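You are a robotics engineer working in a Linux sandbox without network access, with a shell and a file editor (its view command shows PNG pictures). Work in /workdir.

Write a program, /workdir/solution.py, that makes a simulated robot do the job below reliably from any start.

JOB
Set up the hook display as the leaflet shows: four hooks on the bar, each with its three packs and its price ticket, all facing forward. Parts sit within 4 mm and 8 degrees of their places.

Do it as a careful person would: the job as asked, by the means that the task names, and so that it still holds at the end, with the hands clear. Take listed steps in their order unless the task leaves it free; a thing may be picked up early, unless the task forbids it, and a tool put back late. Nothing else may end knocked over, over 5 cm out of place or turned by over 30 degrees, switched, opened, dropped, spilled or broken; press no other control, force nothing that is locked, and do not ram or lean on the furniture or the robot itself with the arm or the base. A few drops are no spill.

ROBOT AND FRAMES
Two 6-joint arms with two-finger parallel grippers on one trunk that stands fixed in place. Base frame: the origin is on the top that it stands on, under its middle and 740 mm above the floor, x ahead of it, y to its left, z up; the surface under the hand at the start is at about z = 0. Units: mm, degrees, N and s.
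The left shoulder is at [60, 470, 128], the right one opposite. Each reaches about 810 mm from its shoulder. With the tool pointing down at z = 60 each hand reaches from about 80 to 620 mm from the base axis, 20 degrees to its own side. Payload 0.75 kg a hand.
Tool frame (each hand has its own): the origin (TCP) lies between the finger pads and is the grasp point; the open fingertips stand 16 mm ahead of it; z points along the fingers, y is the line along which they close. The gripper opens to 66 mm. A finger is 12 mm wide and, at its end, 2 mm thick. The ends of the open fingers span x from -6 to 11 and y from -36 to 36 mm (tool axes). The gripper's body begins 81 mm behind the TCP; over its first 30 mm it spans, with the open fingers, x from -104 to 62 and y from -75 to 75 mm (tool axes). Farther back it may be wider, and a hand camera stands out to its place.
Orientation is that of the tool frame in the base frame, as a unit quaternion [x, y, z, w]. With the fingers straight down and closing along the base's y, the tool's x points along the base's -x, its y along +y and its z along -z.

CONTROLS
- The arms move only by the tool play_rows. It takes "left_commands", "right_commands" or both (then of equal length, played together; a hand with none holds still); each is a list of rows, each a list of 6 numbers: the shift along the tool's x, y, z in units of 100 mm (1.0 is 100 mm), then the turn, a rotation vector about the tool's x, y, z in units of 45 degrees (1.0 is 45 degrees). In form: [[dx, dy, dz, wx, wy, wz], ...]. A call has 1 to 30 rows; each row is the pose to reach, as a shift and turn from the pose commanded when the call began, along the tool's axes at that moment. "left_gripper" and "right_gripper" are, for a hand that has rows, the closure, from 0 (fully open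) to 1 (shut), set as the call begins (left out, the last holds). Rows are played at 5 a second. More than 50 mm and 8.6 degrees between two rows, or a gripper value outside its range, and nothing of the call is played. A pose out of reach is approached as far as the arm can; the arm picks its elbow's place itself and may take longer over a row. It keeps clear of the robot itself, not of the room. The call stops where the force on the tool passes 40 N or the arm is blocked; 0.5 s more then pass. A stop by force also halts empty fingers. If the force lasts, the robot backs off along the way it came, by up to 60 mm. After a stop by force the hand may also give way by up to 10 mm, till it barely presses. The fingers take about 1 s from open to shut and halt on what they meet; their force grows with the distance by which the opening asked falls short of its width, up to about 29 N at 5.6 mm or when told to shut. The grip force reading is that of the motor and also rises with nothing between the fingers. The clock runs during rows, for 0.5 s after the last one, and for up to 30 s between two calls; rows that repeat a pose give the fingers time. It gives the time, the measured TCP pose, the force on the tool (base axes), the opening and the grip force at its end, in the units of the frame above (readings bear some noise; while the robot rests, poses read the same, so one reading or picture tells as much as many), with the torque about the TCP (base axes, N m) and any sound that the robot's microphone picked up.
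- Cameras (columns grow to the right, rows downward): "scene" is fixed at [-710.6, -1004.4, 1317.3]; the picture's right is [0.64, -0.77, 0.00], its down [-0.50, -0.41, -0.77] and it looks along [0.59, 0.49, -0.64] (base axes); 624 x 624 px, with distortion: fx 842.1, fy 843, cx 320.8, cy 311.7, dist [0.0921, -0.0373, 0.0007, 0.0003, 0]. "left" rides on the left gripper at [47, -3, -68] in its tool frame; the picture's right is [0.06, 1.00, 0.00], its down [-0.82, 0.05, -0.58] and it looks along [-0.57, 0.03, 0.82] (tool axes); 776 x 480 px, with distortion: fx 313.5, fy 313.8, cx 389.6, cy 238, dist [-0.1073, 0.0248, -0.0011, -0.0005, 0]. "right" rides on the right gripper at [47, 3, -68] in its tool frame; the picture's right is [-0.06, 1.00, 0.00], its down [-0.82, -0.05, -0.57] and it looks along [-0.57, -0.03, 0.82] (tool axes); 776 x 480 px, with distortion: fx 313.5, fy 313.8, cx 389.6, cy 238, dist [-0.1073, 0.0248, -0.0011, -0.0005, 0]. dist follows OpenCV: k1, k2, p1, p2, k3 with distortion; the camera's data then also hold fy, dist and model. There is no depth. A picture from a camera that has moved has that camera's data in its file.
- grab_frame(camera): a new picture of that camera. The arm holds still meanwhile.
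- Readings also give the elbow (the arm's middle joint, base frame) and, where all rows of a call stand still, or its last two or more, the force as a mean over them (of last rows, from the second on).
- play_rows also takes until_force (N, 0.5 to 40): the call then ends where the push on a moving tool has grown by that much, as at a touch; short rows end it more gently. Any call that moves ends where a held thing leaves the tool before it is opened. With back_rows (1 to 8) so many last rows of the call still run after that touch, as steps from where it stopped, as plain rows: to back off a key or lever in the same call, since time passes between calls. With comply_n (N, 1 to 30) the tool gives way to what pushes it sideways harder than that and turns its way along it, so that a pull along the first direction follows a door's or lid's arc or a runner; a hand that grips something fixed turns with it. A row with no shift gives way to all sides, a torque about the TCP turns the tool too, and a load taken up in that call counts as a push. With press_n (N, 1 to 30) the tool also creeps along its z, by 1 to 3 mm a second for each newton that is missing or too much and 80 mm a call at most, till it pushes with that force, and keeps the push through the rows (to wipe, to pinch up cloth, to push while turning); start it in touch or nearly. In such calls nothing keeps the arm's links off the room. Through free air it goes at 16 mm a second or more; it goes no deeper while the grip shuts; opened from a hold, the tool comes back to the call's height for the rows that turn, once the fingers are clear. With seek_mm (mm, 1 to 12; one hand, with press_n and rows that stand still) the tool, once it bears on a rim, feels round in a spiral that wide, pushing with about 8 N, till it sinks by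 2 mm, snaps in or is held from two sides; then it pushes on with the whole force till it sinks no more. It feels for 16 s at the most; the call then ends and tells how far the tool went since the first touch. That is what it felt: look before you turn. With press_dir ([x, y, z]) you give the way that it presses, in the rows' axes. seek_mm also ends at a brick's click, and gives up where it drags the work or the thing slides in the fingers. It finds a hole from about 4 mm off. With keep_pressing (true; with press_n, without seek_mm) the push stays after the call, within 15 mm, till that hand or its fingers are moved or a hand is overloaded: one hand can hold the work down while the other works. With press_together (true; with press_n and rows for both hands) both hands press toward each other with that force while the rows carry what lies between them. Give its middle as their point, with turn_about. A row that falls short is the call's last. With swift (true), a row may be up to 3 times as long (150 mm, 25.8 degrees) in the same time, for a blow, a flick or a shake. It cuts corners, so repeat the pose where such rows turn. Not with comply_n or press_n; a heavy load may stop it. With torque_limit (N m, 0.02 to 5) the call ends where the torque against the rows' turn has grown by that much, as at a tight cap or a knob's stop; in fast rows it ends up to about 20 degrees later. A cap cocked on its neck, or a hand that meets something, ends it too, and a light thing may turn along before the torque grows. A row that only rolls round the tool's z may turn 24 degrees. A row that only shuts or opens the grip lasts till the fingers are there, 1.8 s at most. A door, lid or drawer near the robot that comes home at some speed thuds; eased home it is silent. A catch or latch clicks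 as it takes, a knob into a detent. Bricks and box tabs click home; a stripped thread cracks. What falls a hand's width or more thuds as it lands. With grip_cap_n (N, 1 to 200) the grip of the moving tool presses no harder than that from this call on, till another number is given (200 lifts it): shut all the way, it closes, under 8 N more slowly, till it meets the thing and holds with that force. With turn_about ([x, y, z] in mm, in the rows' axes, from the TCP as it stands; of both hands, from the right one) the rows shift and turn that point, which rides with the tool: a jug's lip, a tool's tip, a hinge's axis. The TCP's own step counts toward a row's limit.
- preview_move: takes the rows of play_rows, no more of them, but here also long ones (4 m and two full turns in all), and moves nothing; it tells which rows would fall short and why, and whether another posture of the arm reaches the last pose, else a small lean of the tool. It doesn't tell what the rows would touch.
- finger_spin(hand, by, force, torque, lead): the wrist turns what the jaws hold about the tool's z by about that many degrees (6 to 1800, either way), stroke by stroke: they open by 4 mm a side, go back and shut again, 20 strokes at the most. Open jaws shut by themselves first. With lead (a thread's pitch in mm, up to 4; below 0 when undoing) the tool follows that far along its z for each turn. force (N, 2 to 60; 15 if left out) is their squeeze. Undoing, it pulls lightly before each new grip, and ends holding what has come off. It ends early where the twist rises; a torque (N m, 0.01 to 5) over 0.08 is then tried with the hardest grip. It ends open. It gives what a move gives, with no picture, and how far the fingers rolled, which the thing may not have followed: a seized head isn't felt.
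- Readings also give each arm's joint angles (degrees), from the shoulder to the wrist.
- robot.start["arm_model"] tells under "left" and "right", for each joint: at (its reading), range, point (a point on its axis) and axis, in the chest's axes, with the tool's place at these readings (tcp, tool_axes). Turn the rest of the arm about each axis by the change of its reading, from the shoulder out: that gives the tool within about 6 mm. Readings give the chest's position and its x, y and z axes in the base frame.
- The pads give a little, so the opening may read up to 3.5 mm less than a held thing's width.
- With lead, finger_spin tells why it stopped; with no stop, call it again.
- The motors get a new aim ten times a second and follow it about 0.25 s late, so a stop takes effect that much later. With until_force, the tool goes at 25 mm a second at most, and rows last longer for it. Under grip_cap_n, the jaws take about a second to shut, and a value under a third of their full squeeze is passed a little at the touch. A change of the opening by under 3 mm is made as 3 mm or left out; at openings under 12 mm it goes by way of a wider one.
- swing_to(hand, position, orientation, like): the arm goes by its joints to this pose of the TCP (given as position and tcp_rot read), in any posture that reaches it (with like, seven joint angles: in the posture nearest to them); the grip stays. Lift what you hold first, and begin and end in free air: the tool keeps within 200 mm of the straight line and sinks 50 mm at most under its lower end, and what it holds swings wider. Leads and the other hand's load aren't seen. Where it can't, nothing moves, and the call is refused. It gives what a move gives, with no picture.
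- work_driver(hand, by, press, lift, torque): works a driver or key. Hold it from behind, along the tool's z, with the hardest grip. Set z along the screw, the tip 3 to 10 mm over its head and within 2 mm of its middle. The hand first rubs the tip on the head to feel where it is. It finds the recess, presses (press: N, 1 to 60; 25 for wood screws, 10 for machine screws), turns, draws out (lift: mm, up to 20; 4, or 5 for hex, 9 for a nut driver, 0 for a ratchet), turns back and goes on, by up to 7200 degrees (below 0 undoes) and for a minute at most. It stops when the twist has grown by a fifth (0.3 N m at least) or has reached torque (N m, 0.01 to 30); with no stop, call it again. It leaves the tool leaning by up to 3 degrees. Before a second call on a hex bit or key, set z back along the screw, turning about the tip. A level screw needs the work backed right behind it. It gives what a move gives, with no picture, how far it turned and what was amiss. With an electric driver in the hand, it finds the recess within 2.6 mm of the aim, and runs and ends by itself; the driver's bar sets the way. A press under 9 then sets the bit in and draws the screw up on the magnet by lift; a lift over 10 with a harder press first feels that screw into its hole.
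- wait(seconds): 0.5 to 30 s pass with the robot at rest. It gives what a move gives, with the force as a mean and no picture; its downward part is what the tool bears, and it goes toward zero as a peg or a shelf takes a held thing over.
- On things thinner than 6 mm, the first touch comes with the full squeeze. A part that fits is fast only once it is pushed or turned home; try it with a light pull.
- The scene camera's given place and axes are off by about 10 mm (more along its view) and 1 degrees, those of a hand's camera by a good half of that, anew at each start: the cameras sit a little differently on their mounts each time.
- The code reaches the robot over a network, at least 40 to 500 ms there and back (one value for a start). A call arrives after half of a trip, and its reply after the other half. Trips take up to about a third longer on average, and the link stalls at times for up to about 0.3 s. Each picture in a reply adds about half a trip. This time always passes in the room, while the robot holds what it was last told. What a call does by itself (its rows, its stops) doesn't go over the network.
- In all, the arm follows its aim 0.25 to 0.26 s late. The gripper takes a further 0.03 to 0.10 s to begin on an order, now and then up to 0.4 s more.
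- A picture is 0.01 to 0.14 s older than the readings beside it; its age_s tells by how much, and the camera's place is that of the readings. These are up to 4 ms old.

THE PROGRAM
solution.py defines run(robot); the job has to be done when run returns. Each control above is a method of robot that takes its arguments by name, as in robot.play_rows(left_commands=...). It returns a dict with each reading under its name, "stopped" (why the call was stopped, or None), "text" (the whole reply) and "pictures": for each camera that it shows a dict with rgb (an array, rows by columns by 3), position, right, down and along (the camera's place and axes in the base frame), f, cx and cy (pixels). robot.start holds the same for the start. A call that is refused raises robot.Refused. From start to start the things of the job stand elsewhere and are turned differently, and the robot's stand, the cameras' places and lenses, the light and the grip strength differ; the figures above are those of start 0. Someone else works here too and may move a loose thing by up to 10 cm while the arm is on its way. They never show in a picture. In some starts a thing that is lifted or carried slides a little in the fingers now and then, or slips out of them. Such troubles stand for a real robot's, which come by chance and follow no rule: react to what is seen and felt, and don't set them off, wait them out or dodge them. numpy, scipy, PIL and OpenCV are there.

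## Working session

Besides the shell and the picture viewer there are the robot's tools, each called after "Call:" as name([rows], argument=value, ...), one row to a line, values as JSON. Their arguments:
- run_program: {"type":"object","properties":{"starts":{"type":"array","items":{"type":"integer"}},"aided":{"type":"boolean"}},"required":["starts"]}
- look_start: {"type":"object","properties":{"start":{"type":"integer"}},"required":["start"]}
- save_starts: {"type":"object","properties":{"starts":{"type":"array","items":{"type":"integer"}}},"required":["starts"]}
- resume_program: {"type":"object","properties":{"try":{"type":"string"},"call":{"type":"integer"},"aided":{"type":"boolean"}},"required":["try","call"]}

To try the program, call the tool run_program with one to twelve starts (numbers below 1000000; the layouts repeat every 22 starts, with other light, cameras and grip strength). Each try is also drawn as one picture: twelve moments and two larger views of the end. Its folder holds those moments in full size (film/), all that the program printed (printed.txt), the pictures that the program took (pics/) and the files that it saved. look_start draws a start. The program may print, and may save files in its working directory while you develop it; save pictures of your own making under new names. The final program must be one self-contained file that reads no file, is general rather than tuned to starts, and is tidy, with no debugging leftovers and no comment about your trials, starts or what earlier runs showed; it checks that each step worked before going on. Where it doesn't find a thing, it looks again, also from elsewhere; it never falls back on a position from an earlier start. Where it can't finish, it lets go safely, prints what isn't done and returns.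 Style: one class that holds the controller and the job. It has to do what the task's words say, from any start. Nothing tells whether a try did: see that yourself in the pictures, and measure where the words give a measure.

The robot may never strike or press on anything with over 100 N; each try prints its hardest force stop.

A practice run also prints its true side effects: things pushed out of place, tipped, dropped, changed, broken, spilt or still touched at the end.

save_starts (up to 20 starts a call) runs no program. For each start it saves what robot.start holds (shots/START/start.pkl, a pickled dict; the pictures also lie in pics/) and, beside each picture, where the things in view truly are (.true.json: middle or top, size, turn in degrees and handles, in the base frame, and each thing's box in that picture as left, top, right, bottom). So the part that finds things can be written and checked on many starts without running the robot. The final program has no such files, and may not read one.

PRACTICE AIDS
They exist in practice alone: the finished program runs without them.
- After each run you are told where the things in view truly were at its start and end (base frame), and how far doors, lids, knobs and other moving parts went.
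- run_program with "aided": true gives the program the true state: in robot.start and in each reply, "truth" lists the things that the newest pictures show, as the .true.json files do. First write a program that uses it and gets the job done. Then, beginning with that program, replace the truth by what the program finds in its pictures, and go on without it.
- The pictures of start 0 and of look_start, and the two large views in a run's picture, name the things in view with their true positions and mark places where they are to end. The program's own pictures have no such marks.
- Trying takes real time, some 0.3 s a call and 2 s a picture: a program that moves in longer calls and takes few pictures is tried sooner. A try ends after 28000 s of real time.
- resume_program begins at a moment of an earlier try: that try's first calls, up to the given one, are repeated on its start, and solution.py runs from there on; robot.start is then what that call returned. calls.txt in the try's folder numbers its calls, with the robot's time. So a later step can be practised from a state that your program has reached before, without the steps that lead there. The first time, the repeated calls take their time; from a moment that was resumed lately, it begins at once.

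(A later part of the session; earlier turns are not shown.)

```bash
cd /workdir && sed -n 1,300p src/f_job.py
```

```text
# ------------------------------------------------------------------------------------------ job

class Setback(Exception):
    """A step did not work out; the job goes on from what is seen then."""


class Job:
    """The controller of both arms, and the job that it does with them."""

    def __init__(self, robot):
        self.robot = robot
        self.dice = np.random.default_rng(0)
        self.arms = [Arm(name, robot.start) for name in ('left', 'right')]
        self.bench = None
        self.busy = None  # the arm that is away from its parking place

    # ---------------------------------------------------------------------------------- motion

    def play(self, arm, poses, **options):
        """Commands some poses, one a row."""
        for k in range(0, len(poses), 20):
            batch = poses[k:k + 20]
            rows = [[*p[:3, 3] / 100, *turn_of(p) / 45] for p in inverse(arm.aim) @ batch]
            reply = self.robot.play_rows(**{arm.name + '_commands': rows}, **options)
            arm.aim = batch[-1]
            self.note(reply)
            if reply['stopped']:
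                arm.lose_aim()
                self.check_load(arm)
                raise Setback(f'the {arm.name} arm stopped: {reply["stopped"]}')
        self.check_load(arm)
        return reply

    def note(self, reply):
        for arm in self.arms:
            arm.note(reply)
            if arm.load:
                arm.load.pose = arm.tool @ inverse(arm.grip.tool)

    def check_load(self, arm):
        if arm.load and arm.width < arm.grip.least:
            part, arm.load = arm.load, None
            self.bench.forget(part)
            raise Setback(f'a {part.kind} slipped out of the {arm.name} hand')

    def follow(self, arm, path, touching=False):
        """Leads the joints through some angles, making up for their sag and friction."""
        ways, turned, poses = np.zeros(6), arm.angles, [arm.aim]
        for joints in path:
            ways = np.where(abs(joints - turned) > 0.08, np.sign(joints - turned), ways)
            turned = np.where((joints - turned) * ways > 0, joints, turned)
            last, goal = poses[-1], arm.command(joints, ways)
            step = difference(goal, last)
            count = int(max(np.linalg.norm(step[:3]) / 48, np.linalg.norm(step[3:]) / 8.4)) + 1
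            poses += [between(last, goal, (k + 1) / count) for k in range(count)]
        self.play(arm, poses[1:])
        if not touching:
            arm.learn_lag(ways)

    @staticmethod
    def eased(rows):
        """Shares of a move that takes so many rows at full speed, begun and ended gently."""
        steps = np.r_[0.4, np.ones(int(rows)), 0.4]
        return np.cumsum(steps) / steps.sum()

    def swing(self, arm, waypoints):
        """Goes from one set of joint angles to the next."""
        path, a = [], arm.angles
        for b in waypoints:
            tools = [arm.frames(a + (b - a) * share)[5] for share in np.linspace(0, 1, 6)]
            steps = np.array([difference(p, q) for p, q in zip(tools, tools[1:])]).reshape(-1, 2, 3)
            path += [a + (b - a) * share for share in self.eased(5 * (np.linalg.norm(steps, axis=2) / [42, 7.8]).max())]
            a = b
        self.follow(arm, path)

    def travel(self, arm, goal):
        """Goes to some joint angles by a clear route, with the other arm out of the way."""
        if self.busy not in (arm, None):
            self.park(self.busy)
        self.busy = arm
        others = [body for other in self.arms if other is not arm for body in other.bodies()]
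        waypoints = None if goal is None else route(arm, goal, Room(self.bench.things() + others), self.dice)
        if waypoints is None:
            raise Setback(f'the {arm.name} arm finds no clear route')
        self.swing(arm, waypoints)

    def park(self, arm):
        self.travel(arm, arm.parked)
        self.busy = None

    def glide(self, arm, tools, pace=14, touching=False):
        """Moves the tool along straight lines, by so many mm a row."""
        path, a = [], arm.read
        for b in map(arm.reading_for, tools):
            rows = np.linalg.norm(difference(b, a) * [1, 1, 1, 3, 3, 3]) / pace
            path += [arm.joints(between(a, b, share)) for share in self.eased(rows)]
            a = b
        self.follow(arm, path, touching)

    def settle(self, arm, tool, within, point=(0, 0, 0), touching=False):
        """Brings a point of the tool to within some mm of its place. Every joint that is moved
        stops a little off its aim, so only those that matter are. Returns the miss."""
        weights = np.r_[np.ones(3) / within, np.ones(3) * 0.6]
        for attempt in range(6):
            miss = difference(tool, arm.tool, point)
            if np.linalg.norm(miss * weights) < 1 or attempt == 5:
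                return miss[:3]
            levers = arm.levers(arm.angles)[0]
            levers[:3] += np.radians(np.cross(levers[3:].T, arm.read[:3, :3] @ point)).T
            levers *= weights[:, None]
            choices = []
            for used in list(itertools.product((0, 1), repeat=6))[1:]:
                step = np.linalg.solve((levers * used).T @ (levers * used) + np.eye(6) * 0.02,
                                       (levers * used).T @ (miss * weights))
                choices.append((np.sum((levers @ step - miss * weights) ** 2) + np.sum((0.15 * levers * used) ** 2)
                                + 9 * np.sum((abs(step) < 0.09) * used), step))
            self.follow(arm, [arm.angles + min(choices, key=lambda choice: choice[0])[1]], touching)

    def set_fingers(self, arm, width, squeeze=200):
        self.play(arm, [arm.aim], grip_cap_n=squeeze, **{arm.name + '_gripper': 1 - width / 66})

    # --------------------------------------------------------------------------------- looking

    def photograph(self, arm):
        view = View(self.robot.grab_frame(camera=arm.name)['pictures'][arm.name])
        arm.read, arm.view = view.pose @ inverse(arm.stated_mount), view
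        view.riders = [(shape, inverse(arm.mount) @ at) for shape, at in fingers(arm.width) + [(YOKE, np.eye(4))]]
        return view

    def look(self, arm):
        """Takes a picture and learns what it can from it."""
        view = self.photograph(arm)
        if arm.load:
            self.bench.find_in_hand(view, arm)
            view.riders.append((arm.load.shape, inverse(arm.grip.tool @ arm.mount)))
        view.pose = arm.tool @ arm.mount
        self.bench.study(view, arm)
        if arm.load:
            arm.load.pose = arm.tool @ inverse(arm.grip.tool)
        return view

    def get_ready(self):
        """Measures each camera's place against its fingers, then finds the stand."""
        for arm in self.arms:
            self.swing(arm, [arm.parked])
            for tilt in (65, 75, 55):
                self.swing(arm, [arm.joints(pose((390, arm.side * 330, 340), pointing(0, tilt)))])
                view = self.photograph(arm)
                view.pose, view.riders = arm.stated_mount, []
                if hunt(view, view.loosen([6, 6, 6, 0.4, 0.4, 0.4]), [Body(*f) for f in fingers(arm.width)]) > 0.8:
                    arm.mount = view.pose
                    break
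            self.swing(arm, [arm.parked])
        for (x, y, heading), arm in itertools.product(((190, 210, -40), (160, 90, -15), (250, 330, -65)), self.arms):
            self.swing(arm, [arm.joints(pose((x, arm.side * y, 330), pointing(arm.side * heading, 8)))])
            view = self.photograph(arm)
            view.pose = arm.tool @ arm.mount
            origin = Bench.find_stand(view, arm.tool[:3, 3])
            if origin is not None:
                self.bench, self.busy = Bench(origin, self.arms, self.dice), arm
                self.bench.study(view, arm)
                return True
            self.swing(arm, [arm.parked])
        return False

    def vantage(self, arms, points, weights=None, tools=(), then=None):
        """The arm and the joint angles that give the best view of some points, for the least travel
        to there and on to where the arm is to go then."""
        bodies, options = self.bench.things(), []
        if weights is not None:
            points = self.dice.choice(points, 300, p=weights / weights.sum())
        for arm in arms:
            found = [tool for tool in tools if arm.slack(arm.joints(tool)) > 0]
            for target in self.dice.choice(points, 600):
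                axes = pointing(self.dice.uniform(-180, 180), self.dice.uniform(-25, 30))
                ray = axes @ unit(np.array([self.dice.uniform(-0.7, -0.1), self.dice.uniform(-0.3, 0.3), 1]))
                tool = pose(target - ray * self.dice.uniform(230, 420) - axes @ arm.mount[:3, 3], axes)
                if HEADROOM + 25 < tool[2, 3] < 400 and len(found) < 50 and arm.slack(arm.joints(tool)) > 4:
                    found.append(tool)
            view = copy.copy(arm.view)
            for tool in found:
                view.pose, joints = tool @ arm.mount, arm.joints(tool)
                gain = self.bench.coverage(view, points, bodies).mean()
                effort = travel_length(arm.angles, joints) + 700 * (self.busy not in (arm, None))
                if then is not None:
                    effort += 3 * travel_length(joints, then)
                options.append((gain / (1500 + effort), arm, tool))
        room = Room(bodies)
        for gain, arm, tool in sorted(options, key=lambda option: -option[0]):
            joints = arm.reach(tool)
            if gain > 0 and joints is not None:
                placed = arm.laden(joints)
                if lowest(placed[:3]) > HEADROOM and room.clear(placed, 18):
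                    return arm, joints
        return None, None

    def survey(self):
        """Looks about till every part is found and has been seen well, or looking brings no more."""
        bench = self.bench
        for count in range(36):
            unsure, missing = [part for part in bench.loose() if part.unsure], bench.missing()
            points = [bench.cells] + [part.surroundings() for part in unsure]
            if count % 3 == 2 and any(kind.name == 'ticket' for kind in missing):
                points += [apply(at, Z * 35) for at in bench.sockets()] * 6
            weights, points = bench.unseen * bool(missing), np.vstack(points)
            if not unsure and weights.sum() < 2:
                break
            arm, joints = self.vantage(self.arms, points, np.r_[weights, [4] * (len(points) - len(weights))])
            if arm is None:
                break
            self.travel(arm, joints)
            view = self.look(arm)
            for part in unsure:
                part.looks += bench.coverage(view, part.middle[None], [])[0] + 0.15
            bench.unseen *= 0.95

    # -------------------------------------------------------------------------------- planning

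    def way_up(self, part, bodies):
        """The poses by which a part comes free, from the last one back to where it is."""
        room, body = Room(bodies), lambda at: [(part.shape, at)]
        needed = min(room.clearance(body(part.pose), 5) - 1.5, 3) if part.pose[2, 3] > 0 else -9
        sideways = [turn(Z * (bearing(part.pose[:3, 0]) + a)) @ X * far
                    for far in (40, 80, 130) for a in (0, 180, 45, -45, 90, -90, 135, -135)]
        for steps in [[Z * 45]] + [[step + Z * 45, step + Z * 9, Z * 9] for step in sideways]:
            way = [shifted(part.pose, step) for step in steps] + [part.pose]
            if part.slot or all(room.clear(body(at), needed + 0.5 * min(at[2, 3] - part.pose[2, 3], 6))
                                for at in stepped(way, 8)[:-1]):
                return way
        return [shifted(part.pose, Z * 45), part.pose]

    def source(self, part, bodies=None):
        bodies = self.bench.things(part) if bodies is None else bodies
        return Station(part.shape, self.way_up(part, bodies), bodies)

    def target(self, slot, part):
        return Station(part.shape, slot.way(), self.bench.things(part), slot, slot.failures)

    def pickups(self, part, bodies=None):
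        """The ways to get hold of a part, as the beginnings of moves."""
        for arm in self.arms:
            if arm.load is part:
                return [Move(0, arm, part, arm.grip, ())]
        source = self.source(part, bodies)
        return [Move(grip.cost + 0.6 * (self.busy not in (arm, None)) + part.failures * self.dice.uniform(0.5, 1.5),
                     arm, part, grip, (source,)) for arm in self.arms for grip in part.kind.grips]

    def delivery(self, parts, slots):
        """The best move that takes one of the parts straight to one of the slots."""
        moves = []
        for part in parts:
            pickups = [move for move in self.pickups(part) if move.grip.cost < FIRM]
            for target in (self.target(slot, part) for slot in slots if slot.kind is part.kind):
                moves += [move._replace(cost=move.cost + target.cost, stations=(target,) + move.stations)
                          for move in pickups]
        return cheapest(moves)

    def spots(self, part, rest, avoid):
        """Free places on the table, clear of the display, where a part could rest in a given way."""
        bench = self.bench
        bodies = bench.things(part) + [bench.display]
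        room, spots = Room(bodies), []
        cells = bench.cells[(bench.cells[:, 0] > 70) & (bench.cells[:, 0] < bench.origin[0] - 20)
                            & (abs(bench.cells[:, 1]) < 600)]
        cells = cells[np.linalg.norm((cells - (avoid or part).middle)[:, :2], axis=1) > (170 if avoid else 0)]
        for space in (48, 32, 20):
            for cell in self.dice.choice(cells, 900):
                at = pose(rotation=turn(Z * self.dice.uniform(-180, 180) * self.dice.choice([0.2, 1]))) @ rest
                at = shifted(at, (cell - apply(at, part.shape.middle)) * [1, 1, 0])
                if len(spots) < 90 and room.clear([(part.shape, shifted(at, Z * 50))], space) and \
                        all(body is None for _, body in room.gaps([(part.shape, at)], 0.65 * space)) and \
                        gap(part.shape, at, DISPLAY, bench.display.pose, 48) >= 48:
                    spots.append(Station(part.shape, [shifted(at, Z * 40), at], bodies, cost=(48 - space) / 14))
            if len(spots) > 60:
                break
        return spots

    def goals(self, part):
        """Some arms and grips, as moves, with which a part could be fitted once its turn has come."""
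        bench, goals = self.bench, []
        bodies = [body for body in bench.things(part) if body in bench.fixed or body.slot]
        slots = [slot for slot in bench.slots if slot.kind is part.kind and not slot.filled]
        for slot, arm in itertools.product(slots if part.kind is HOOKS else slots[:1], self.arms):
            target = Station(part.shape, slot.way(), bodies)
            goals += itertools.islice(feasible([Move(grip.cost, arm, part, grip, (target,))
                                                for grip in part.kind.grips if grip.cost < FIRM]), 6)
        return goals

    def relay(self, part, avoid=None):
        """The best move that puts a part down elsewhere, if possible where it can be taken to a
        slot. A ticket is put into an empty hook."""
        bench, ticket = self.bench, part.kind.name == 'ticket'
        goals, pickups, makeshift = self.goals(part), self.pickups(part), None
        for rest in [pose(Z * BAR_TOP)] if ticket else part.kind.rests[:3]:
            suited = [move for move in pickups if lowest([(HAND, rest @ move.grip.tool)]) > 8]
            by_arm = [feasible([move for move in suited if move.arm is arm]) for arm in self.arms]
            spots, tried = None, set()
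            while firsts := [move for moves in by_arm for move in itertools.islice(moves, 10)]:
```

```bash
cd /workdir && sed -n 300,570p src/f_job.py
```

```text
            while firsts := [move for moves in by_arm for move in itertools.islice(moves, 10)]:
                if spots is None:
                    spots = [self.target(slot, part) for slot in bench.steps[-1] if slot.hook.part and not slot.part
                             ] if ticket else self.spots(part, rest, avoid)
                moves = []
                for spot in spots:
                    onward = min((goal.cost + spot.strain(goal.arm, goal.grip) for goal in goals), default=np.inf)
                    far = np.linalg.norm((spot.way[-1] - part.pose)[:2, 3]) / 700
                    aside = np.linalg.norm(spot.way[-1][:2, 3] - (bench.origin[0] - 230, 0)) / 150
                    moves += [move._replace(cost=move.cost + spot.cost + far + min(onward, 8 + aside), stations=(spot,))
                              for move in firsts if spot not in tried]
                for move in feasible(moves, 150):
                    spot = move.stations[0]
                    if spot not in tried:
                        tried.add(spot)
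                        if any(feasible([goal._replace(stations=(spot,)) for goal in goals])):
                            return move
                        makeshift = makeshift or move
                if len(tried) > 15:
                    break
            if makeshift and not ticket:
                return makeshift
        return None

    def unblock(self, part):
        """A move that clears away a neighbour which keeps the hand from a part."""
        def choices(*gone):
            return len(list(itertools.islice(feasible(self.pickups(part, self.bench.things(part, *gone))), 6)))

        neighbours = sorted((p for p in self.bench.loose() if p is not part and p.kind.name != 'ticket' and p.moves < 4),
                            key=lambda p: np.linalg.norm(p.middle - part.middle))[:4]
        now = choices()
        if choices(*neighbours) > now:
            for count in (1, 2, 3, 4):
                for gone in itertools.combinations(neighbours, count):
                    if choices(*gone) > now:
                        move = next(filter(None, (self.relay(p, part) for p in gone)), None)
                        if move:
                            return move
        return None

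    def in_the_way(self, part):
        """Whether a loose part would hinder the display, or be hard to reach once that is full."""
        bench = self.bench
        if part.kind.name == 'ticket' or part.failures > 5:
            return False
        distance = gap(part.shape, part.pose, DISPLAY, bench.display.pose, 150)
        if distance < 42:
            return True
        if not part.reachable and (distance < 150 or part.middle[0] > bench.origin[0]):
            move = cheapest(self.pickups(part, bench.fixed + [bench.display]), 4)
            part.reachable = move is not None and move.cost < 4
            return not part.reachable and not any(slot.filled for slot in bench.steps[1])
        return False

    def due(self):
        """The empty slots of the leaflet's first unfinished step. Tickets go in from the far end,
        so that one can be passed from hand to hand by way of an empty hook."""
        for step in self.bench.steps:
            slots = [slot for slot in step if not slot.filled and slot.failures < 6
                     and (slot.hook is None or slot.hook.filled)]
            if slots and slots[0].kind.name == 'ticket':
                return [max(slots, key=lambda slot: abs(slot.hook.place[1] - self.bench.fixtures['rack'].pose[1, 3]))]
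            if slots:
                return slots
        return []

    def next_move(self, slots):
        """What hinders is cleared away first; then the parts that are due go to their slots."""
        held = [arm.load for arm in self.arms if arm.load]
        loose = [part for part in self.bench.loose() if part not in held and part.moves < 7]
        hindering = sorted(filter(self.in_the_way, loose), key=lambda part: (part.failures, -part.middle[2]))
        if held:
            return self.delivery(held, slots) or self.relay(held[0])
        wanted = sorted((part for part in loose if any(slot.kind is part.kind for slot in slots)),
                        key=lambda part: part.failures + part.moves)
        deliver = functools.partial(self.delivery, slots=slots)
        for planner, parts in ((deliver, [hindering] * (len(hindering) == 1)), (self.relay, hindering),
                               (self.unblock, hindering), (deliver, [wanted]), (self.relay, wanted),
                               (self.unblock, wanted)):
            move = next(filter(None, map(planner, parts)), None)
            if move:
                return move
        return None

    # -------------------------------------------------------------------------------- handling

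    def take(self, arm, part, grip):
        """Looks at a part from afar and from near, grips it and lifts it."""
        def way_in():
            if part not in self.bench.parts:
                raise Setback(f'a {part.kind} is not where it was')
            source = self.source(part)
            outside = source.way_in(arm, grip)
            if outside is None:
                raise Setback(f'the hand no longer fits at a {part.kind}')
            return source.way, outside

        way, outside = way_in()
        tool = part.pose @ grip.tool
        above = [shifted(tool, Z * up - tool[:3, 2] * back) for back in (70, 100, 130, 160, 190) for up in (0, 40)]
        if abs(arm.width - 66) > 3:
            self.set_fingers(arm, 66)
        _, joints = self.vantage([arm], part.surroundings(), tools=above, then=arm.reach(outside))
        if joints is not None:
            self.travel(arm, joints)
            self.look(arm)
        if abs(arm.width - grip.opening) > 3:
            self.set_fingers(arm, grip.opening)
        for _ in range(3):
            way, outside = way_in()
            self.travel(arm, arm.reach(outside))
            before = part.pose
            view = self.look(arm)
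            way, outside = way_in()
            if part.seen == view.number and np.linalg.norm(difference(part.pose, before)) < 7:
                break
        else:
            self.bench.forget(part)
            raise Setback(f'a {part.kind} does not show clearly')
        tool = part.pose @ grip.tool
        self.glide(arm, [outside, tool] if np.linalg.norm(difference(outside, arm.tool)) > 4 else [tool])
        if np.linalg.norm(self.settle(arm, tool, 1.6)) < 5:
            self.set_fingers(arm, 0, part.kind.squeeze)
        if not grip.least < arm.width < grip.width + 2.5:
            self.set_fingers(arm, grip.opening)
            self.glide(arm, [outside])
            self.look(arm)
            raise Setback(f'the fingers missed a {part.kind}')
        off = inverse(arm.tool) @ tool
        arm.load, arm.grip = part, copy.copy(grip)
        arm.grip.tool = grip.tool @ inverse(pose(off[:3, 3] * [1, 0, 1], turn(turn_of(off) * Y)))
        if part.slot:
            part.slot.part, part.slot = None, None
        self.glide(arm, [at @ arm.grip.tool for at in way[-2::-1]])
        self.look(arm)

    def put(self, arm, station):
        """Brings the load to a slot or a spot, lets go of it there and looks at it."""
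        part, slot = arm.load, station.slot
        self.travel(arm, arm.reach(station.way[0] @ arm.grip.tool))
        for _ in range(4):
            self.look(arm)
            station = Station(part.shape, slot.way() if slot else station.way, self.bench.things(), slot)
            outside = station.way_in(arm, arm.grip)
            if outside is None or not slot and not Room(self.bench.things()).clear([(part.shape, station.way[0])], 10):
                raise Setback(f'the {part.kind} cannot be put down as it is held')
            off = difference(station.way[0], part.pose, part.shape.middle)
            if np.linalg.norm(off) < 6:
                break
            self.glide(arm, [station.way[0] @ arm.grip.tool])
        fitting = {'hook': self.seat, 'pack': self.thread, 'ticket': self.insert}[part.kind.name]
        (fitting if slot else self.set_down)(arm, station.way)
        back = outside[:3, 3] - (station.way[-1] @ arm.grip.tool)[:3, 3]
        arm.load, part.slot, part.nearest, part.reachable = None, slot, np.inf, False
        part.moves += 1
        if slot:
            slot.part = part
        else:
            part.pose = pose(part.pose[:3, 3] * [1, 1, 0] + station.way[-1][:3, 3] * Z, station.way[-1][:3, :3])
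        self.set_fingers(arm, arm.grip.opening, part.kind.squeeze)
        self.glide(arm, [shifted(arm.tool, back)])
        self.look(arm)

    def carry(self, arm, way, within, pace=10, touching=False):
        """Moves the load through some poses of its own. Returns by how much it misses the last."""
        tools = [at @ arm.grip.tool for at in way]
        self.glide(arm, tools, pace, touching)
        point = inverse(arm.grip.tool)[:3, 3]
        if within:
            return self.settle(arm, tools[-1], within, point, touching)
        return difference(tools[-1], arm.tool, point)[:3]

    def set_down(self, arm, way):
        self.carry(arm, [shifted(way[-1], Z * 6)], 2.5)
        self.carry(arm, [shifted(way[-1], Z * -1.5)], None, 4, True)

    def seat(self, arm, way):
        """Lowers a hook into its notch on the bar."""
        for _ in range(4):
            self.carry(arm, way[1:2], 1.0)
            self.look(arm)
            self.settle(arm, way[1] @ arm.grip.tool, 1.0, inverse(arm.grip.tool)[:3, 3])
            if self.carry(arm, [shifted(way[2], Z * 8)], None, 5, True)[2] > -4:
                self.carry(arm, [shifted(way[2], Z * -1.5)], None, 4, True)
                self.look(arm)
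                if arm.load.pose[2, 3] < way[2][2, 3] + 2.5:
                    return
        self.carry(arm, way[1::-1], None)
        raise Setback('a hook does not go onto the bar')

    def thread(self, arm, way):
        """Slides a pack along the prong to its place."""
        self.settle(arm, way[0] @ arm.grip.tool, 1.5, inverse(arm.grip.tool)[:3, 3])
        for stage in (way[1:3], way[3:4]):
            if np.linalg.norm(self.carry(arm, stage, None)) > 6:
                self.carry(arm, way[2::-1], None)
                raise Setback('a pack does not go onto the prong')
        self.look(arm)
        self.settle(arm, way[3] @ arm.grip.tool, 1.2, inverse(arm.grip.tool)[:3, 3])
        self.carry(arm, way[4:], None, 4, True)

    def insert(self, arm, way):
        """Sticks a ticket into the slot on its hook."""
        for _ in range(6):
            self.carry(arm, way[1:2], 0.8)
            self.look(arm)
            self.settle(arm, way[1] @ arm.grip.tool, 0.6, inverse(arm.grip.tool)[:3, 3])
            if self.carry(arm, [shifted(way[2], Z * 8)], None, 2, True)[2] > -2.5:
                self.carry(arm, [shifted(way[2], Z * -1)], None, 3, True)
                return
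        self.carry(arm, way[:1], None)
        raise Setback('a ticket does not go into its hook')

    # ------------------------------------------------------------------------------------ work

    def advance(self):
        """Makes one move toward the finished display. False once there is none left to make."""
        bench = self.bench
        if not any(arm.load for arm in self.arms):
            self.survey()
        slots = self.due()
        if not slots:
            return False
        move = self.next_move(slots)
        if move is None:
            for slot in slots:
                slot.failures += 1
            bench.unseen[:] = 1
            return True
        station = move.stations[0]
        try:
            if not move.arm.load:
                self.take(move.arm, move.part, move.grip)
            self.put(move.arm, station)
        except Setback:
            (station.slot if move.arm.load and station.slot else move.part).failures += 1
            raise
        return True

    def work(self):
        for _ in range(90):
            try:
                if not self.advance():
                    break
            except Setback as setback:
                print(f'Setback: {setback}.')

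    def finish(self):
        if self.busy:
            self.park(self.busy)
        undone = [slot.name for slot in self.bench.slots if not slot.filled]
        print('Not done: ' + ', '.join(undone) + '.' if undone else 'The display is set up.')

    def run(self):
        if self.get_ready():
            self.work()
            self.finish()
        else:
            print('Not done: the stand is nowhere to be seen.')


def run(robot):
    Job(robot).run()
```

```bash
cd /workdir && cat dev/dry.py dev/why.py dev/plot.py dev/devjob.py dev/par.sh dev/build.sh dev/sub.py; ls runs | tail -40; ls shots | head -50 | tr '\n' ' '
```

```text
# dry.py layout [-v]: planner dry run on a surveyed state (no pictures, perfect motion)
from devjob import *
import replay,glob
class Dry(Dev):
    def log(s,*a):
        s.lines.append(f'[c{time.process_time():.0f}] '+' '.join(map(str,a)))
        if '-v' in sys.argv: print(s.lines[-1],flush=True)
    def save(s,n): pass
    def survey(s): pass
    def play(s,arm,poses,**o): return {}
    def follow(s,arm,path,touching=False):
        arm.read=arm.frames(path[-1])[5]; s.rows+=len(path)+5
        if arm.load: arm.load.pose=arm.tool@inverse(arm.grip.tool)
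    def set_fingers(s,arm,w,squeeze=200): arm.width=w or s.cur.width; s.rows+=8
    def look(s,arm):
        for p in s.bench.parts: p.seen=arm.view.number
        s.nl+=1
        return arm.view
    def take(s,arm,part,grip): s.cur=grip; Job.take(s,arm,part,grip)
    def next_move(s,slots):
        open(f'tmp/dry_last{s.L}.pkl','wb').write(s.state())
        m=Dev.next_move(s,slots)
        if m is None: raise SystemExit
        s.nm+=1; s.worst=max(s.worst,m.cost)
        if s.nm>48: raise SystemExit
        return m
    put=Job.put; settle=Job.settle; carry=Job.carry
def state(L):
    f=glob.glob(f'runs/01[34]_start{L+22}/st/surveyed.pkl')
    if f: return f[0]
    f=f'tmp/L{L}.pkl'
    if not os.path.exists(f):
        j=replay.replay(f'011_start{L}'); del j.photograph; open(f,'wb').write(j.state())
    return f
def dry(L):
    s=Dry.load(state(L)); s.robot=replay.Fake(); s.rows=s.nl=s.nm=s.worst=0; s.lines=[]; s.L=L
    s.bench.steps=display_slots(s.bench.origin); s.bench.slots=sum(s.bench.steps,[])
    try: s.work()
    except SystemExit: pass
    open(f'tmp/dry{L}.txt','w').write('\n'.join(s.lines))
    print(L,'moves',s.nm,'rows',s.rows,'looks',s.nl,'cpu %.0f'%time.process_time(),'undone',[x.name for x in s.bench.slots if not x.filled][:3],'parts',len(s.bench.parts))
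if __name__=='__main__': dry(int(sys.argv[1]))
from devjob import *
from plot import plot
import collections
def why(st,arm,grip):
    if st.strain(arm,grip)==np.inf: return 'far'
    tool=st.way[-1]@grip.tool
    for nm,tools,w,room in (('held',[at@grip.tool for at in st.way[::-1]],grip.width,st.rooms[0]),('open',[tool,shifted(tool,-tool[:3,2]*48)],grip.opening,st.rooms[1])):
        for k,t in enumerate(stepped(tools,17)):
            j=arm.reach(t,2)
            if j is None:
                j=arm.joints(arm.reading_for(t)); return f'{nm}-lim{np.argmin(np.minimum(j-arm.limits[:,0],arm.limits[:,1]-j))}'
            for i,l in enumerate(arm.links(j,w)):
                for d,b in room.gaps([l],2):
                    return f"{nm}{min(k,1)}-{['fing','fing','hand','fore','upper'][i]}-{'table' if b is None else IDS.get(id(b.shape),'?')}"
    return 'ok'
ims=[]
for L in sys.argv[1:]:
    s=Dev.load(f'tmp/dry_last{L}.pkl'); B=s.bench; ims.append(plot(B,L)); slots=s.due()
    print('==',L,B.origin,[x.name for x in slots])
    for p in B.loose():
        if any(x.kind is p.kind for x in slots):
            st=s.source(p); print(' ',p.kind,p.middle,round(bearing(p.pose[:3,0])),'moves',p.moves,'way',[(w[:3,3]-p.pose[:3,3]).round().tolist() for w in st.way[:1]])
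            for arm in s.arms: print('    ',arm.name,collections.Counter(why(st,arm,g) for g in p.kind.grips).most_common(7))
            for x in slots[:1]:
                st=s.target(x,p)
                for arm in s.arms: print('   ->',arm.name,collections.Counter(why(st,arm,g) for g in p.kind.grips if g.cost<FIRM).most_common(7))
cv2.imwrite('tmp/m.png',grid(ims,2))
from devjob import *
COL={'green':(0,170,0),'blue':(255,80,0),'red':(0,0,230),'yellow':(0,200,230),None:(90,90,90)}
def plot(B,title='',extra=()):
    S=.5; im=np.full((400,700,3),255,np.uint8)
    P=lambda p:np.c_[(700-p[:,1])*S,(760-p[:,0])*S]
    for b in [B.display]+B.fixed+B.parts+list(extra):
        c=COL[b.kind.colour] if isinstance(b,Part) else (230,230,230) if b is B.display else (170,150,150)
        for so in b.shape.solids:
            cv2.fillConvexPoly(im,cv2.convexHull((P(apply(b.pose,so.corners))*8).astype(np.int32)),c,shift=3)
        if isinstance(b,Part) and b.kind.name=='pack':
            q=P(apply(b.pose,[(0,0,0),(-30,0,0)])).astype(int); cv2.line(im,tuple(q[0]),tuple(q[1]),(0,0,0),1)
    cv2.putText(im,title,(5,15),0,.5,(0,0,0),1); return im
if __name__=='__main__':
    cv2.imwrite('tmp/m.png',grid([plot(Dev.load(f'runs/{r}/st/surveyed.pkl').bench,r) for r in sys.argv[1:]],2))
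import sys,os; sys.path.insert(0,'/workdir/dev'); sys.path.insert(0,'/workdir')
os.environ['OPENBLAS_NUM_THREADS']='1'
import core
from core import *
from cal import draw, grid
import pickle,time,io,traceback
cv2.setNumThreads(1)
np.set_printoptions(suppress=True,linewidth=220,precision=1)
G={}
for k in [HOOKS,*PACKS.values(),*TICKETS.values()]:
    G['k'+str(k)]=k; G['s'+str(k)]=k.shape
for n,v in list(vars(core).items()):
    if isinstance(v,Shape): G.setdefault('g'+n,v)
for n,(sh,*_) in FIXTURES.items(): G['f'+n]=sh
for n,sh in FINGERS.items(): G['F%d'%n]=sh
IDS={id(v):k for k,v in G.items()}
class P(pickle.Pickler):
    def persistent_id(s,o): return IDS.get(id(o))
class U(pickle.Unpickler):
    def persistent_load(s,k): return G[k]
def light(v):
    if v is None: return None
    v=copy.copy(v); v.rgb=v.smooth=v.paint=v.valid=None; v._ridges={}; return v
def rest_of(part):
    for k,rest in enumerate(part.kind.rests):
        for twin in (part.pose, part.pose @ HALF_TURN)[:2 if part.kind.colour else 1]:
            if angle(rest[2, :3], twin[2, :3]) < 4.5 and abs(rest[2, 3] - twin[2, 3]) < 8: return k
Bench.rest_of=staticmethod(rest_of)
def upgrade(s):
    for p in s.bench.parts:
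        for k,v in vars(Part(p.kind,p.pose)).items(): vars(p).setdefault(k,v)
class Rob:
    """counts calls"""
    def __init__(s,r): s.r=r; s.start=r.start; s.n=0; s.last=r.start; s.t=0; s.truth=r.start.get('truth')
    def __getattr__(s,k):
        def f(**kw):
            rep=getattr(s.r,k)(**kw); s.n+=1; s.t=rep.get('t',s.t); s.last=rep
            if rep.get('truth'): s.truth=rep['truth']
            return rep
        return f
class Dev(Job):
    def __init__(s,robot):
        Job.__init__(s,Rob(robot)); s.setup()
    def setup(s):
        s.f=open('log.txt','a'); s.t0=time.time(); os.makedirs('ov',exist_ok=True); os.makedirs('st',exist_ok=True)
    def log(s,*a):
        print(f'[{s.robot.n} t{s.robot.t:.0f} r{time.time()-s.t0:.0f} c{time.process_time():.0f}]',*a,file=s.f,flush=True)
    def state(s):
        views=[a.view for a in s.arms]
        for a in s.arms: a.view=light(a.view)
        b=io.BytesIO(); P(b).dump({k:v for k,v in vars(s).items() if k not in('robot','f','t0','pending')})
        for a,v in zip(s.arms,views): a.view=v
        return b.getvalue()
    def save(s,name): open(f'st/{name}.pkl','wb').write(s.state())
    @classmethod
    def load(c,data,robot=None,n=0):
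        s=c.__new__(c); vars(s).update(U(io.BytesIO(open(data,'rb').read() if isinstance(data,str) else data)).load())
        s.robot=robot
        if s.bench: upgrade(s)
        if robot is not None:
            s.robot=Rob(robot); s.robot.n=n; s.setup()
        View.numbers=itertools.count(10000+n)
        return s
    def photograph(s,arm):
        st=s.state()
        v=Job.photograph(s,arm); pic=dict(s.robot.last['pictures'][arm.name])
        pic['rgb']=cv2.imencode('.png',np.ascontiguousarray(pic['rgb']))[1]
        pickle.dump((arm.name,pic,st,s.robot.last.get('truth')),open(f'st/look{s.robot.n:04d}.pkl','wb'))
        return v
    def look(s,arm):
        before=list(s.bench.parts); g=arm.grip.tool if arm.load else None; t=time.process_time()
        v=Job.look(s,arm); B=s.bench
        msg=f'look {arm.name} {time.process_time()-t:.1f}s loc={int(v.located)} {difference(v.pose,v.anchor,v.pivot) if v.located else ""} unseen={B.unseen.sum():.0f}'
        if arm.load: msg+=f' inhand={difference(inverse(arm.grip.tool),inverse(g),g[:3,3])} w={arm.width}'
        for p in B.parts:
            if p not in before: msg+=f'\n     + {p.kind} {p.middle} rest={B.rest_of(p)} yaw={bearing(p.pose[:3,0]):.0f}'
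        for p in before:
            if p not in B.parts: msg+=f'\n     - {p.kind} {p.middle}'
        s.log(msg)
        bodies=B.things()[:4]+[p for p in B.parts if p is not arm.load]
        im=draw(v,bodies,gain=1.3)
        if arm.load:
            w=copy.copy(v); w.pose=arm.tool@arm.mount; w.riders=v.riders[:3]; im=draw(w,[arm.load],im=im)
        cv2.putText(im,str(s.robot.n),(8,24),0,.8,(0,255,255),2)
        cv2.imwrite(f'ov/{s.robot.n:04d}.jpg',im,[1,88])
        return v
    def settle(s,arm,tool,within,point=(0,0,0),touching=False):
        n=s.robot.n; m0=difference(tool,arm.tool,point)
        m=Job.settle(s,arm,tool,within,point,touching)
        s.log(f'  settle({within}) {m0} -> {difference(tool,arm.tool,point)} in {s.robot.n-n}'); return m
    def carry(s,arm,way,within,pace=10,touching=False):
        m=Job.carry(s,arm,way,within,pace,touching)
        s.log(f'  carry to {way[-1][:3,3]} miss {m} F={np.array(s.robot.last.get(arm.name+"_contact_force",0))}'); return m
    def next_move(s,slots):
        t=time.process_time(); m=Job.next_move(s,slots)
        if m is None: s.log('NO MOVE for',[x.name for x in slots],'missing',list(map(str,s.bench.missing())))
        else:
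            st=m.stations[0]
            s.log(f'MOVE {m.arm.name} {m.part.kind} {m.part.middle} -> {st.slot.name if st.slot else st.way[-1][:3,3]} cost {m.cost:.1f} approach {m.grip.tool[:3,2].round(1)} closing {m.grip.tool[:3,1].round(1)} plan {time.process_time()-t:.1f}s')
        return m
    def take(s,arm,part,grip):
        Job.take(s,arm,part,grip); s.log('  took',part.kind,'w',arm.width); s.save(f'{s.robot.n:04d}')
    def put(s,arm,station):
        p=arm.load; Job.put(s,arm,station)
        s.log('  PUT',p.kind,p.middle,'err',difference(p.pose,p.slot.nominal if p.slot else station.way[-1],p.shape.middle),'seen',p.seen==arm.view.number,s.true_of(p))
    def true_of(s,p):
        T=s.robot.last.get('truth')
        if not T: return ''
        t=min(T,key=lambda t:np.linalg.norm(t['centre']-p.middle)); return f"| true {t['name']} {t['centre']} yaw {t['yaw']} tilt {t.get('tilt')}"
    def advance(s):
        s.save(f'{s.robot.n:04d}')
        try: return Job.advance(s)
        except Setback as e:
            s.log('SETBACK',e); raise
    def get_ready(s):
        ok=Job.get_ready(s); s.log('ready',ok,s.bench and s.bench.origin,[difference(a.mount,a.stated_mount) for a in s.arms]); return ok
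#!/bin/bash
# par.sh script args... : runs script once per arg, two at a time
s=$1; shift; printf '%s\n' "$@" | xargs -P2 -I{} sh -c "python $s {} > /workdir/tmp/par_\$(echo {} | tr ' /' '__').txt 2>&1"; for a in "$@"; do cat "/workdir/tmp/par_$(echo $a | tr ' /' '__').txt"; done
#!/bin/bash
cd /workdir; cat src/*.py > core.py
def sub(f,a,b):
    f='/workdir/src/'+f if '/' not in f else f
    s=open(f).read(); assert s.count(a)==1,(f,a,s.count(a)); open(f,'w').write(s.replace(a,b))
002_start1
004_start0
005_start0
006_start0
007_start0
007_start10
007_start4
008_start0
008_start10
008_start4
009_start0
009_start10
010_start0
010_start4
011_start0
011_start14
011_start16
011_start18
011_start19
011_start4
012_start0
012_start2
013_start23
013_start24
013_start25
013_start27
013_start28
013_start29
013_start30
013_start31
014_start32
014_start33
014_start34
014_start35
014_start37
014_start39
014_start42
014_start43
0 1 10 11 12 13 14 15 16 17 18 19 2 20 21 22 23 3 4 5 6 7 8 9 
```

View /workdir/start0/pics/000_scene.png

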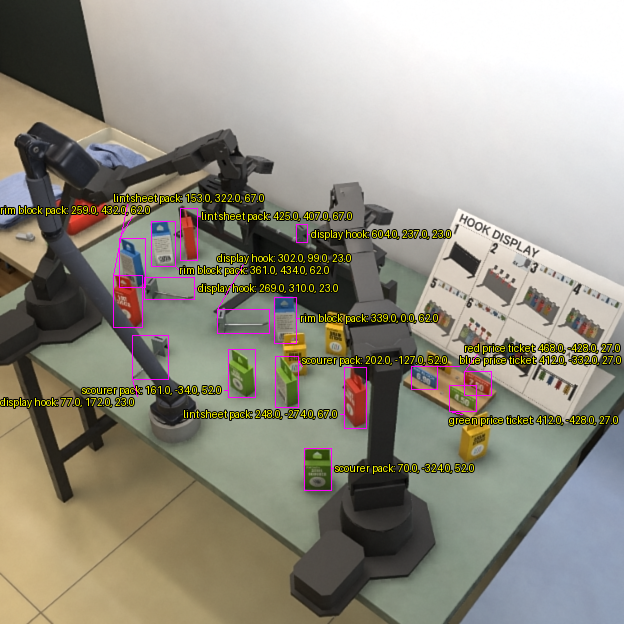

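```bash
cd /workdir && cat src/d_bench.py
```

```text
# ---------------------------------------------------------------------------------------- bench

class Bench:
    """What the pictures have shown of the table and all that stands on it."""

    def __init__(self, origin, arms, dice):
        self.origin, self.arms, self.dice = origin, arms, dice
        self.stand = Body(STAND, pose(origin))
        self.fixtures, self.leeway = {}, {}
        for name, (shape, offset, leeway) in FIXTURES.items():
            self.fixtures[name] = Body(shape, pose(origin + offset))
            self.leeway[name] = np.array([leeway, leeway, 0.5, 0.1, 0.1, leeway / 5])
        self.fixed = [self.stand, *self.fixtures.values(), Body(WALL, pose(origin)), Body(MAST, np.eye(4))]
        self.fixed += [Body(SOCKET, pose(arm.shoulder * [1, 1, 0])) for arm in arms]
        self.display = Body(DISPLAY, pose(origin))
        self.steps = display_slots(origin)
        self.slots = [slot for step in self.steps for slot in step]
        self.parts = []
        self.corners = TABLE + origin[:2]
        cells = np.mgrid[tuple(slice(low + 20, high, 25) for low, high in self.corners.T)].reshape(2, -1).T
        cells = np.c_[cells, np.full(len(cells), 20)]
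        for body in self.fixed:
            cells = cells[body.shape.distance(apply(inverse(body.pose), cells)) > 3]
        self.cells, self.unseen = cells, np.ones(len(cells))

    @staticmethod
    def find_stand(view, wrist):
        """The stand's origin, or None. Its lean in the picture is put down to a turn of the wrist."""
        found = []
        for x, y in itertools.product(range(350, 501, 50), range(-160, 161, 40)):
            stand = Body(STAND, pose((x, y, 0))).loosen([18, 18, 14, 3, 3, 3])
            share = hunt(view, stand, [stand], tries=1)
            found.append((share * min(view.support(stand)[1] / 350, 1), stand.pose))
            if found[-1][0] > 0.8:
                break
        share, at = max(found, key=lambda entry: entry[0])
        return (wrist + (at[:3, 3] - wrist) @ at[:3, :3]) * [1, 1, 0] if share > 0.55 else None

    def missing(self):
        """The kinds of which too few parts are known for sure."""
        return [kind for kind, count in COUNTS.items() if sum(p.kind is kind and p.trusted for p in self.parts) < count]

    def loose(self):
        return [part for part in self.parts if not part.placed]

    def things(self, *without):
        """All bodies but the arms, what they hold, and those named."""
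        without += tuple(arm.load for arm in self.arms)
        return [body for body in self.fixed + self.parts if body not in without]

    def on_table(self, points):
        return ((points[..., :2] > self.corners[0] + 5) & (points[..., :2] < self.corners[1] - 5)).all(-1)

    def forget(self, part):
        self.parts.remove(part)
        if part.slot:
            part.slot.part = None
        distance = np.linalg.norm((self.cells - part.middle)[:, :2], axis=1)
        self.unseen = np.maximum(self.unseen, np.exp(-(distance / (150 if part.trusted else 50)) ** 2))

    def study(self, view, arm):
        """Learns from a picture where the camera and the things are."""
        bodies = self.things()
        for other in self.arms:
            bodies += other.bodies()[3:5] if other is arm else other.bodies()
        self.locate(view, arm, bodies)
        if view.located:
            self.locate_fixtures(view, bodies)
        for part in sorted(self.parts, key=lambda p: np.linalg.norm(p.middle - view.eye)):
            if part in bodies and not self.review(view, part, bodies):
                self.forget(part)
                bodies.remove(part)
        if self.missing():
            puzzling = self.discover(view, bodies)
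            self.unseen *= 1 - self.coverage(view, self.cells, bodies) * np.where(
                view.read(puzzling, view.project(self.cells)[0]), 0.5, 0.97)
        missing = self.missing()
        self.parts = [part for part in self.parts if part.trusted or part.kind in missing]
        if not missing:
            self.unseen[:] = 0.02

    def find_in_hand(self, view, arm):
        """Measures how the load sits between the fingers. Returns how well the picture bears that out."""
        own = copy.copy(view)
        own.pose = arm.mount
        believed = inverse(arm.grip.tool)
        part = Part(arm.load.kind, believed)
        part.pivot, part.front = arm.grip.tool[:3, 3], arm.load.front
        best = 0.0
        for spread in ([2, 0.7, 2, 1.5, 3, 1.5], [4, 1, 6, 3, 10, 3], [6, 1.5, 10, 5, 25, 5]):
            part.pose = believed
            hunt(own, part.loosen(spread), [part])
            share, match = self.judge(own, part, [])
            if share > 0.1 and match > best + 0.08:
                best, found = match, part.pose
            if best > 0.7:
                break
        if best > 0.45:
            part.pose = found
            self.read_print(own, part, [])
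            arm.grip.tool, arm.load.front = inverse(part.pose), part.front
        return best

    def locate(self, view, arm, bodies):
        """Finds the camera's true pose from the stand, if enough of that is in sight."""
        marks = [self.stand] + [self.fixtures[name] for name in ('rail', 'rack') if self.leeway[name][:2].max() < 2]
        if sum(view.support(mark, bodies)[1] for mark in marks) < 70:
            return
        slopes = arm.error_slopes(arm.read)
        spread = np.hypot(1.5 * np.sqrt(np.diag(slopes @ arm.errors.doubt @ slopes.T)), [1.5] * 3 + [0.3] * 3)
        view.pivot = inverse(arm.mount)[:3, 3]
        view.loosen(spread)
        support = hunt(view, view, marks, bodies, tries=2)
        stray = np.linalg.norm(difference(view.pose, view.anchor, view.pivot) / spread)
        view.located = support > 0.55 and stray < 5
        if view.located:
            arm.calibrate(view.pose @ inverse(arm.mount), view.doubt)
        else:
            view.pose = view.anchor
        view.spread = None

    def locate_fixtures(self, view, bodies):
        """Narrows down where the rail, the ticket rack and the leaflet stand."""
        for name, body in self.fixtures.items():
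            leeway, before = self.leeway[name], body.pose
            if leeway[:2].max() > 1.5 and view.support(body, bodies)[1] > 90:
                if hunt(view, body.loosen(leeway), [body], bodies) > 0.7:
                    blur = np.sqrt(np.diag(view.doubt))[:3].max() * np.array([1, 1, 0, 0, 0, 0.2])
                    self.leeway[name] = np.minimum(leeway, 3 * np.sqrt(np.diag(body.doubt)) + blur + 0.3)
                else:
                    body.pose = before
                body.spread = None

    @staticmethod
    def coverage(view, points, bodies):
        """How well a view shows each point: 1 near and in plain sight, 0 hidden."""
        pixels, depth = view.project(points)
        seen = (depth > 40) & (abs(pixels - view.centre) < view.centre * [0.85, 0.88]).all(1)
        worth = np.clip((700 - np.linalg.norm(points - view.eye, axis=1)) / 250, 0, 1) * seen
        seen = worth > 0
        worth[seen] *= ~view.hidden(points[seen], bodies)
        return worth

    @staticmethod
    def judge(view, part, bodies):
        """The share of a part that is in sight, and how well (0 to 1) the picture bears it out."""
        kind = part.kind
        facing, seen, pixels = view.sees(part, kind.skin, kind.normals, bodies)
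        if seen.sum() < 8:
            return 0.0, 0.0
        support, count = view.support(part, bodies)
        if kind.colour:
            paint = view.read(view.paint[kind.colour], pixels)
            painted = max(paint[which].sum() / (which.sum() + 0.5) for which in (seen, seen & ~kind.printed))
            support = min(support + 0.1, painted + (0.05 if kind.name == 'pack' else 0.45), (support + painted) / 2 + 0.05)
        return seen.sum() / facing.sum() * min(count / 25, 1), support

    def review(self, view, part, bodies):
        """Follows a known part in a new picture. False if it is not there any more."""
        distance = np.linalg.norm(part.middle - view.eye)
        if distance > 650 or view.project(part.middle)[1] < 0:
            return True
        share, _ = self.judge(view, part, bodies)
        if share < 0.3:
            return True
        before, results = part.pose, []
        rests = self.rests_near(part) if part.slot is None else []
        spreads = ([4, 4, 1.2, 1, 1, 3], [7, 7, 2, 2, 2, 7]) if rests else ([3] * 3 + [4] * 3, [4] * 3 + [6] * 3)
        for widely, anchor in itertools.product((False, True), rests or [before]):
            part.pose = anchor
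            if not widely:
                fit([view], [part.loosen(spreads[0])], bodies, (min(3 + 900 / distance, 9), 4, 2, 2))
            elif max(results)[0] < 0.7 and share > 0.45 and distance < 500:
                hunt(view, part.loosen(spreads[1]), [part], bodies)
            else:
                break
            share, match = self.judge(view, part, bodies)
            results.append((match - 0.05 * widely, len(results), share, match, part.pose))
        share, match, part.pose = max(results)[2:]
        part.spread = None
        range_ = distance / max(share, 0.1)
        if match > 0.55 and range_ < 1.3 * part.nearest + 60:
            part.nearest = range_
        else:
            part.pose = before
        if match > 0.55:
            self.read_print(view, part, bodies)
            part.seen = view.number
            part.doubt_left *= 1 - 0.85 * np.clip((match - 0.5) * 4, 0, 1) * np.clip((750 - range_) / 350, 0, 1)
        if part.trusted:
            return match > 0.4 or share < 0.75 or distance > 450
        return match > 0.6 or share < 0.6 or range_ > 1.2 * part.nearest

    def sockets(self):
        return [self.fixtures['rack'].pose @ pose(place) for place in RACK_SOCKETS]

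    def rests_near(self, part):
        """The poses near that of a part in which it would rest on the table or in the rack."""
        found = [at for socket in self.sockets() for at in (socket, socket @ HALF_TURN)
                 if part.kind.name == 'ticket' and np.linalg.norm(difference(at, part.pose)) < 14]
        for rest, twin in itertools.product(part.kind.rests, (np.eye(4), HALF_TURN)[:2 if part.kind.colour else 1]):
            rest = rest @ twin
            if angle(rest[2, :3], part.pose[2, :3]) < 13 and abs(rest[2, 3] - part.pose[2, 3]) < 10:
                spin = part.pose[:3, :3] @ rest[:3, :3].T
                at = pose(rotation=turn(Z * bearing(spin[:2, 0] + spin[1::-1, 1] * [1, -1]))) @ rest
                at = shifted(at, (part.middle - apply(at, part.shape.middle)) * [1, 1, 0])
                if not any(np.allclose(at, other) for other in found):
                    found.append(at)
        return found

    @staticmethod
    def read_print(view, part, bodies):
        """Tells a part's coloured front from its pale back, and turns its pose round if need be."""
        kind = part.kind
        if kind.colour is None:
            return
        face = kind.skin[kind.printed]
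        inner = kind.printed & ((kind.skin > face.min(0) + 5) & (kind.skin < face.max(0) - 5))[:, 1:].all(1)
        _, seen, pixels = view.sees(part, kind.skin[inner], kind.normals[inner], bodies)
        if seen.sum() > 15:
            painted = view.read(view.paint[kind.colour], pixels[seen]).mean() / (0.3 if kind.name == 'pack' else 0.12)
            area = cv2.contourArea(cv2.convexHull(pixels[seen].astype(np.float32)))
            part.front -= kind.normals[inner][seen][0, 0] * np.clip(painted - 1, -1, 1) * min(area / 600, 2)
        if part.front < 0:
            part.pose, part.front = part.pose @ HALF_TURN, -part.front

    def discover(self, view, bodies):
        """Looks for the missing parts. Returns a mask of what stays unexplained."""
        grid = np.stack(np.meshgrid(*map(np.arange, view.size)), -1)[::4, ::4]
        riders = view.silhouette([(shape, view.pose @ at) for shape, at in view.riders], 5)
        puzzling = np.zeros(view.valid.shape, bool)

        def over_table(level):
            points = view.on_level(grid, level)
            near = self.on_table(points) & (np.linalg.norm(points - view.eye, axis=-1) < 680)
            return cv2.resize(near.astype(np.uint8), tuple(view.size)) > 0

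        def covered(which, grow):
            return view.silhouette([(b.shape, b.pose) for b in which], grow)

        self.try_seats(view, bodies)
        for colour in COLOURS:
            kinds = [kind for kind in self.missing() if kind.colour == colour]
            if kinds:
                twins = [b for b in bodies if isinstance(b, Part) and b.kind.colour == colour]
                mask = (view.paint[colour] & over_table(40) & ~riders & ~covered(twins, 5)
                        & ~covered([self.fixtures['leaflet']], 3))
                puzzling |= self.explain(view, mask, kinds, bodies)
        if HOOKS in self.missing():
            paint = cv2.dilate(np.any(list(view.paint.values()), 0).astype(np.uint8), np.ones((9, 9))) > 0
            mask = ((view.gradients(view.smooth)[2] > 0.45) & view.valid & over_table(0) & ~riders & ~paint
                    & ~covered(bodies, 6))
            puzzling |= self.explain(view, mask, [HOOKS], bodies)
        return cv2.dilate(puzzling.astype(np.uint8), np.ones((15, 15))) > 0

    def admit(self, view, part, bodies):
        share, _ = self.judge(view, part, bodies)
        part.nearest, part.seen = np.linalg.norm(part.middle - view.eye) / share, view.number
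        self.read_print(view, part, bodies)
        self.parts.append(part)
        bodies.append(part)

    def try_seats(self, view, bodies):
        """Looks for missing parts in the sockets of the rack and in the empty slots."""
        tickets = list(TICKETS.values())
        seats = [(at, tickets, None) for at in self.sockets()]
        seats += [(slot.way()[-1], tickets if slot.kind in tickets else [slot.kind], slot) for slot in self.slots
                  if slot.part is None and (slot.hook is None or slot.hook.filled)]
        for at, kinds, slot in seats:
            for kind in (kind for kind in kinds if kind in self.missing()):
                part = Part(kind, at)
                if np.linalg.norm(part.middle - view.eye) > 520 or self.judge(view, part, bodies)[0] < 0.6 or \
                        any(np.linalg.norm(part.middle - other.middle) < 15 for other in self.parts):
                    break
                fit([view], [part.loosen([2.5, 2.5, 1, 1, 2, 1.5])], bodies, (6, 4, 2, 2))
                part.spread = None
                if self.judge(view, part, bodies)[1] > 0.68:
                    part.slot, part.front = slot, 1.5
                    if slot:
                        slot.part = part
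                    self.admit(view, part, bodies)

    def explain(self, view, mask, kinds, bodies):
        """Adds the parts that account for the blobs of a mask. Returns the blobs that are left."""
        count, labels = cv2.connectedComponents(cv2.dilate(mask.astype(np.uint8), np.ones((7, 7))))
        sizes = np.bincount(labels[mask], minlength=count)
        left = np.zeros_like(mask)
        for label in np.argsort(-sizes)[:6]:
            for _ in range(3):
                blob = mask & (labels == label)
                pixels = np.argwhere(blob)[:, ::-1]
                if len(pixels) < 50:
                    break
                scale = (view.on_level(pixels.mean(0), 30) - view.eye) @ view.pose[:3, 2] / view.f
                if len(pixels) * scale ** 2 < 170 if kinds[0].colour else np.ptp(pixels, axis=0).max() * scale < 25:
                    break
                part = self.identify(view, mask, pixels, kinds, bodies)
                if part is None:
                    left |= blob
                    break
                self.admit(view, part, bodies)
                mask = mask & ~view.silhouette([(part.shape, part.pose)], 5)
        return left

    def identify(self, view, mask, pixels, kinds, bodies):
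        """The part that best accounts for some pixels of a mask, or None. It is first taken to be
        upright, then to rest in another way, and at last to lean on something."""
        paint = cv2.GaussianBlur(mask.astype(np.float32), (0, 0), 2)
        near = np.linalg.norm(view.on_level(pixels.mean(0), 30) - view.eye) < 430
        tumbled = Rotation.random(400, rng=self.dice).as_matrix()
        room, found = Room(self.things()), []
        for stage, count in enumerate((3000, 6000, 12000)[:2 + near]):
            for kind in kinds:
                rests = kind.rests[(kind.rests[:, 2, 2] > 0.9) == (stage == 0)]
                if stage == 2:
                    rests = np.array([grounded(kind.shape, rotation) for rotation in tumbled])
                if not len(rests):
                    continue
                for at in view.guesses(kind, pixels, rests, paint if kind.colour else None, self.dice, count)[:3 + stage]:
                    part = Part(kind, at).loosen([6, 6, 2, 2, 3, 10] if stage < 2 else [10] * 6)
                    fit([view], [part], bodies, (5, 3, 2, 2))
                    part.spread = None
                    share, match = self.judge(view, part, bodies)
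                    outline = view.silhouette([(part.shape, part.pose)], 3)
                    accounted = (mask & outline).sum() / min(len(pixels), outline.sum() * (0.4 if kind.colour else 0.3) + 1)
                    gaps = [distance for distance, body in room.gaps([(part.shape, part.pose)], 6) if body]
                    if (share > (0.55, 0.75, 0.8)[stage] and match > (0.64, 0.68, 0.72)[stage] and accounted > 0.5
                            and self.on_table(part.middle) and min(gaps, default=0) > -7 and (gaps or stage < 2)
                            and all(np.linalg.norm(part.pose[:3, 3] - other.pose[:3, 3]) > 20 for other in self.parts)):
                        found.append((match + 0.3 * (mask & outline).sum() / len(pixels) - 0.04 * stage, match, part))
            if found and max(match for _, match, _ in found) > 0.8:
                break
        return max(found, key=lambda entry: entry[0])[2] if found else None
```

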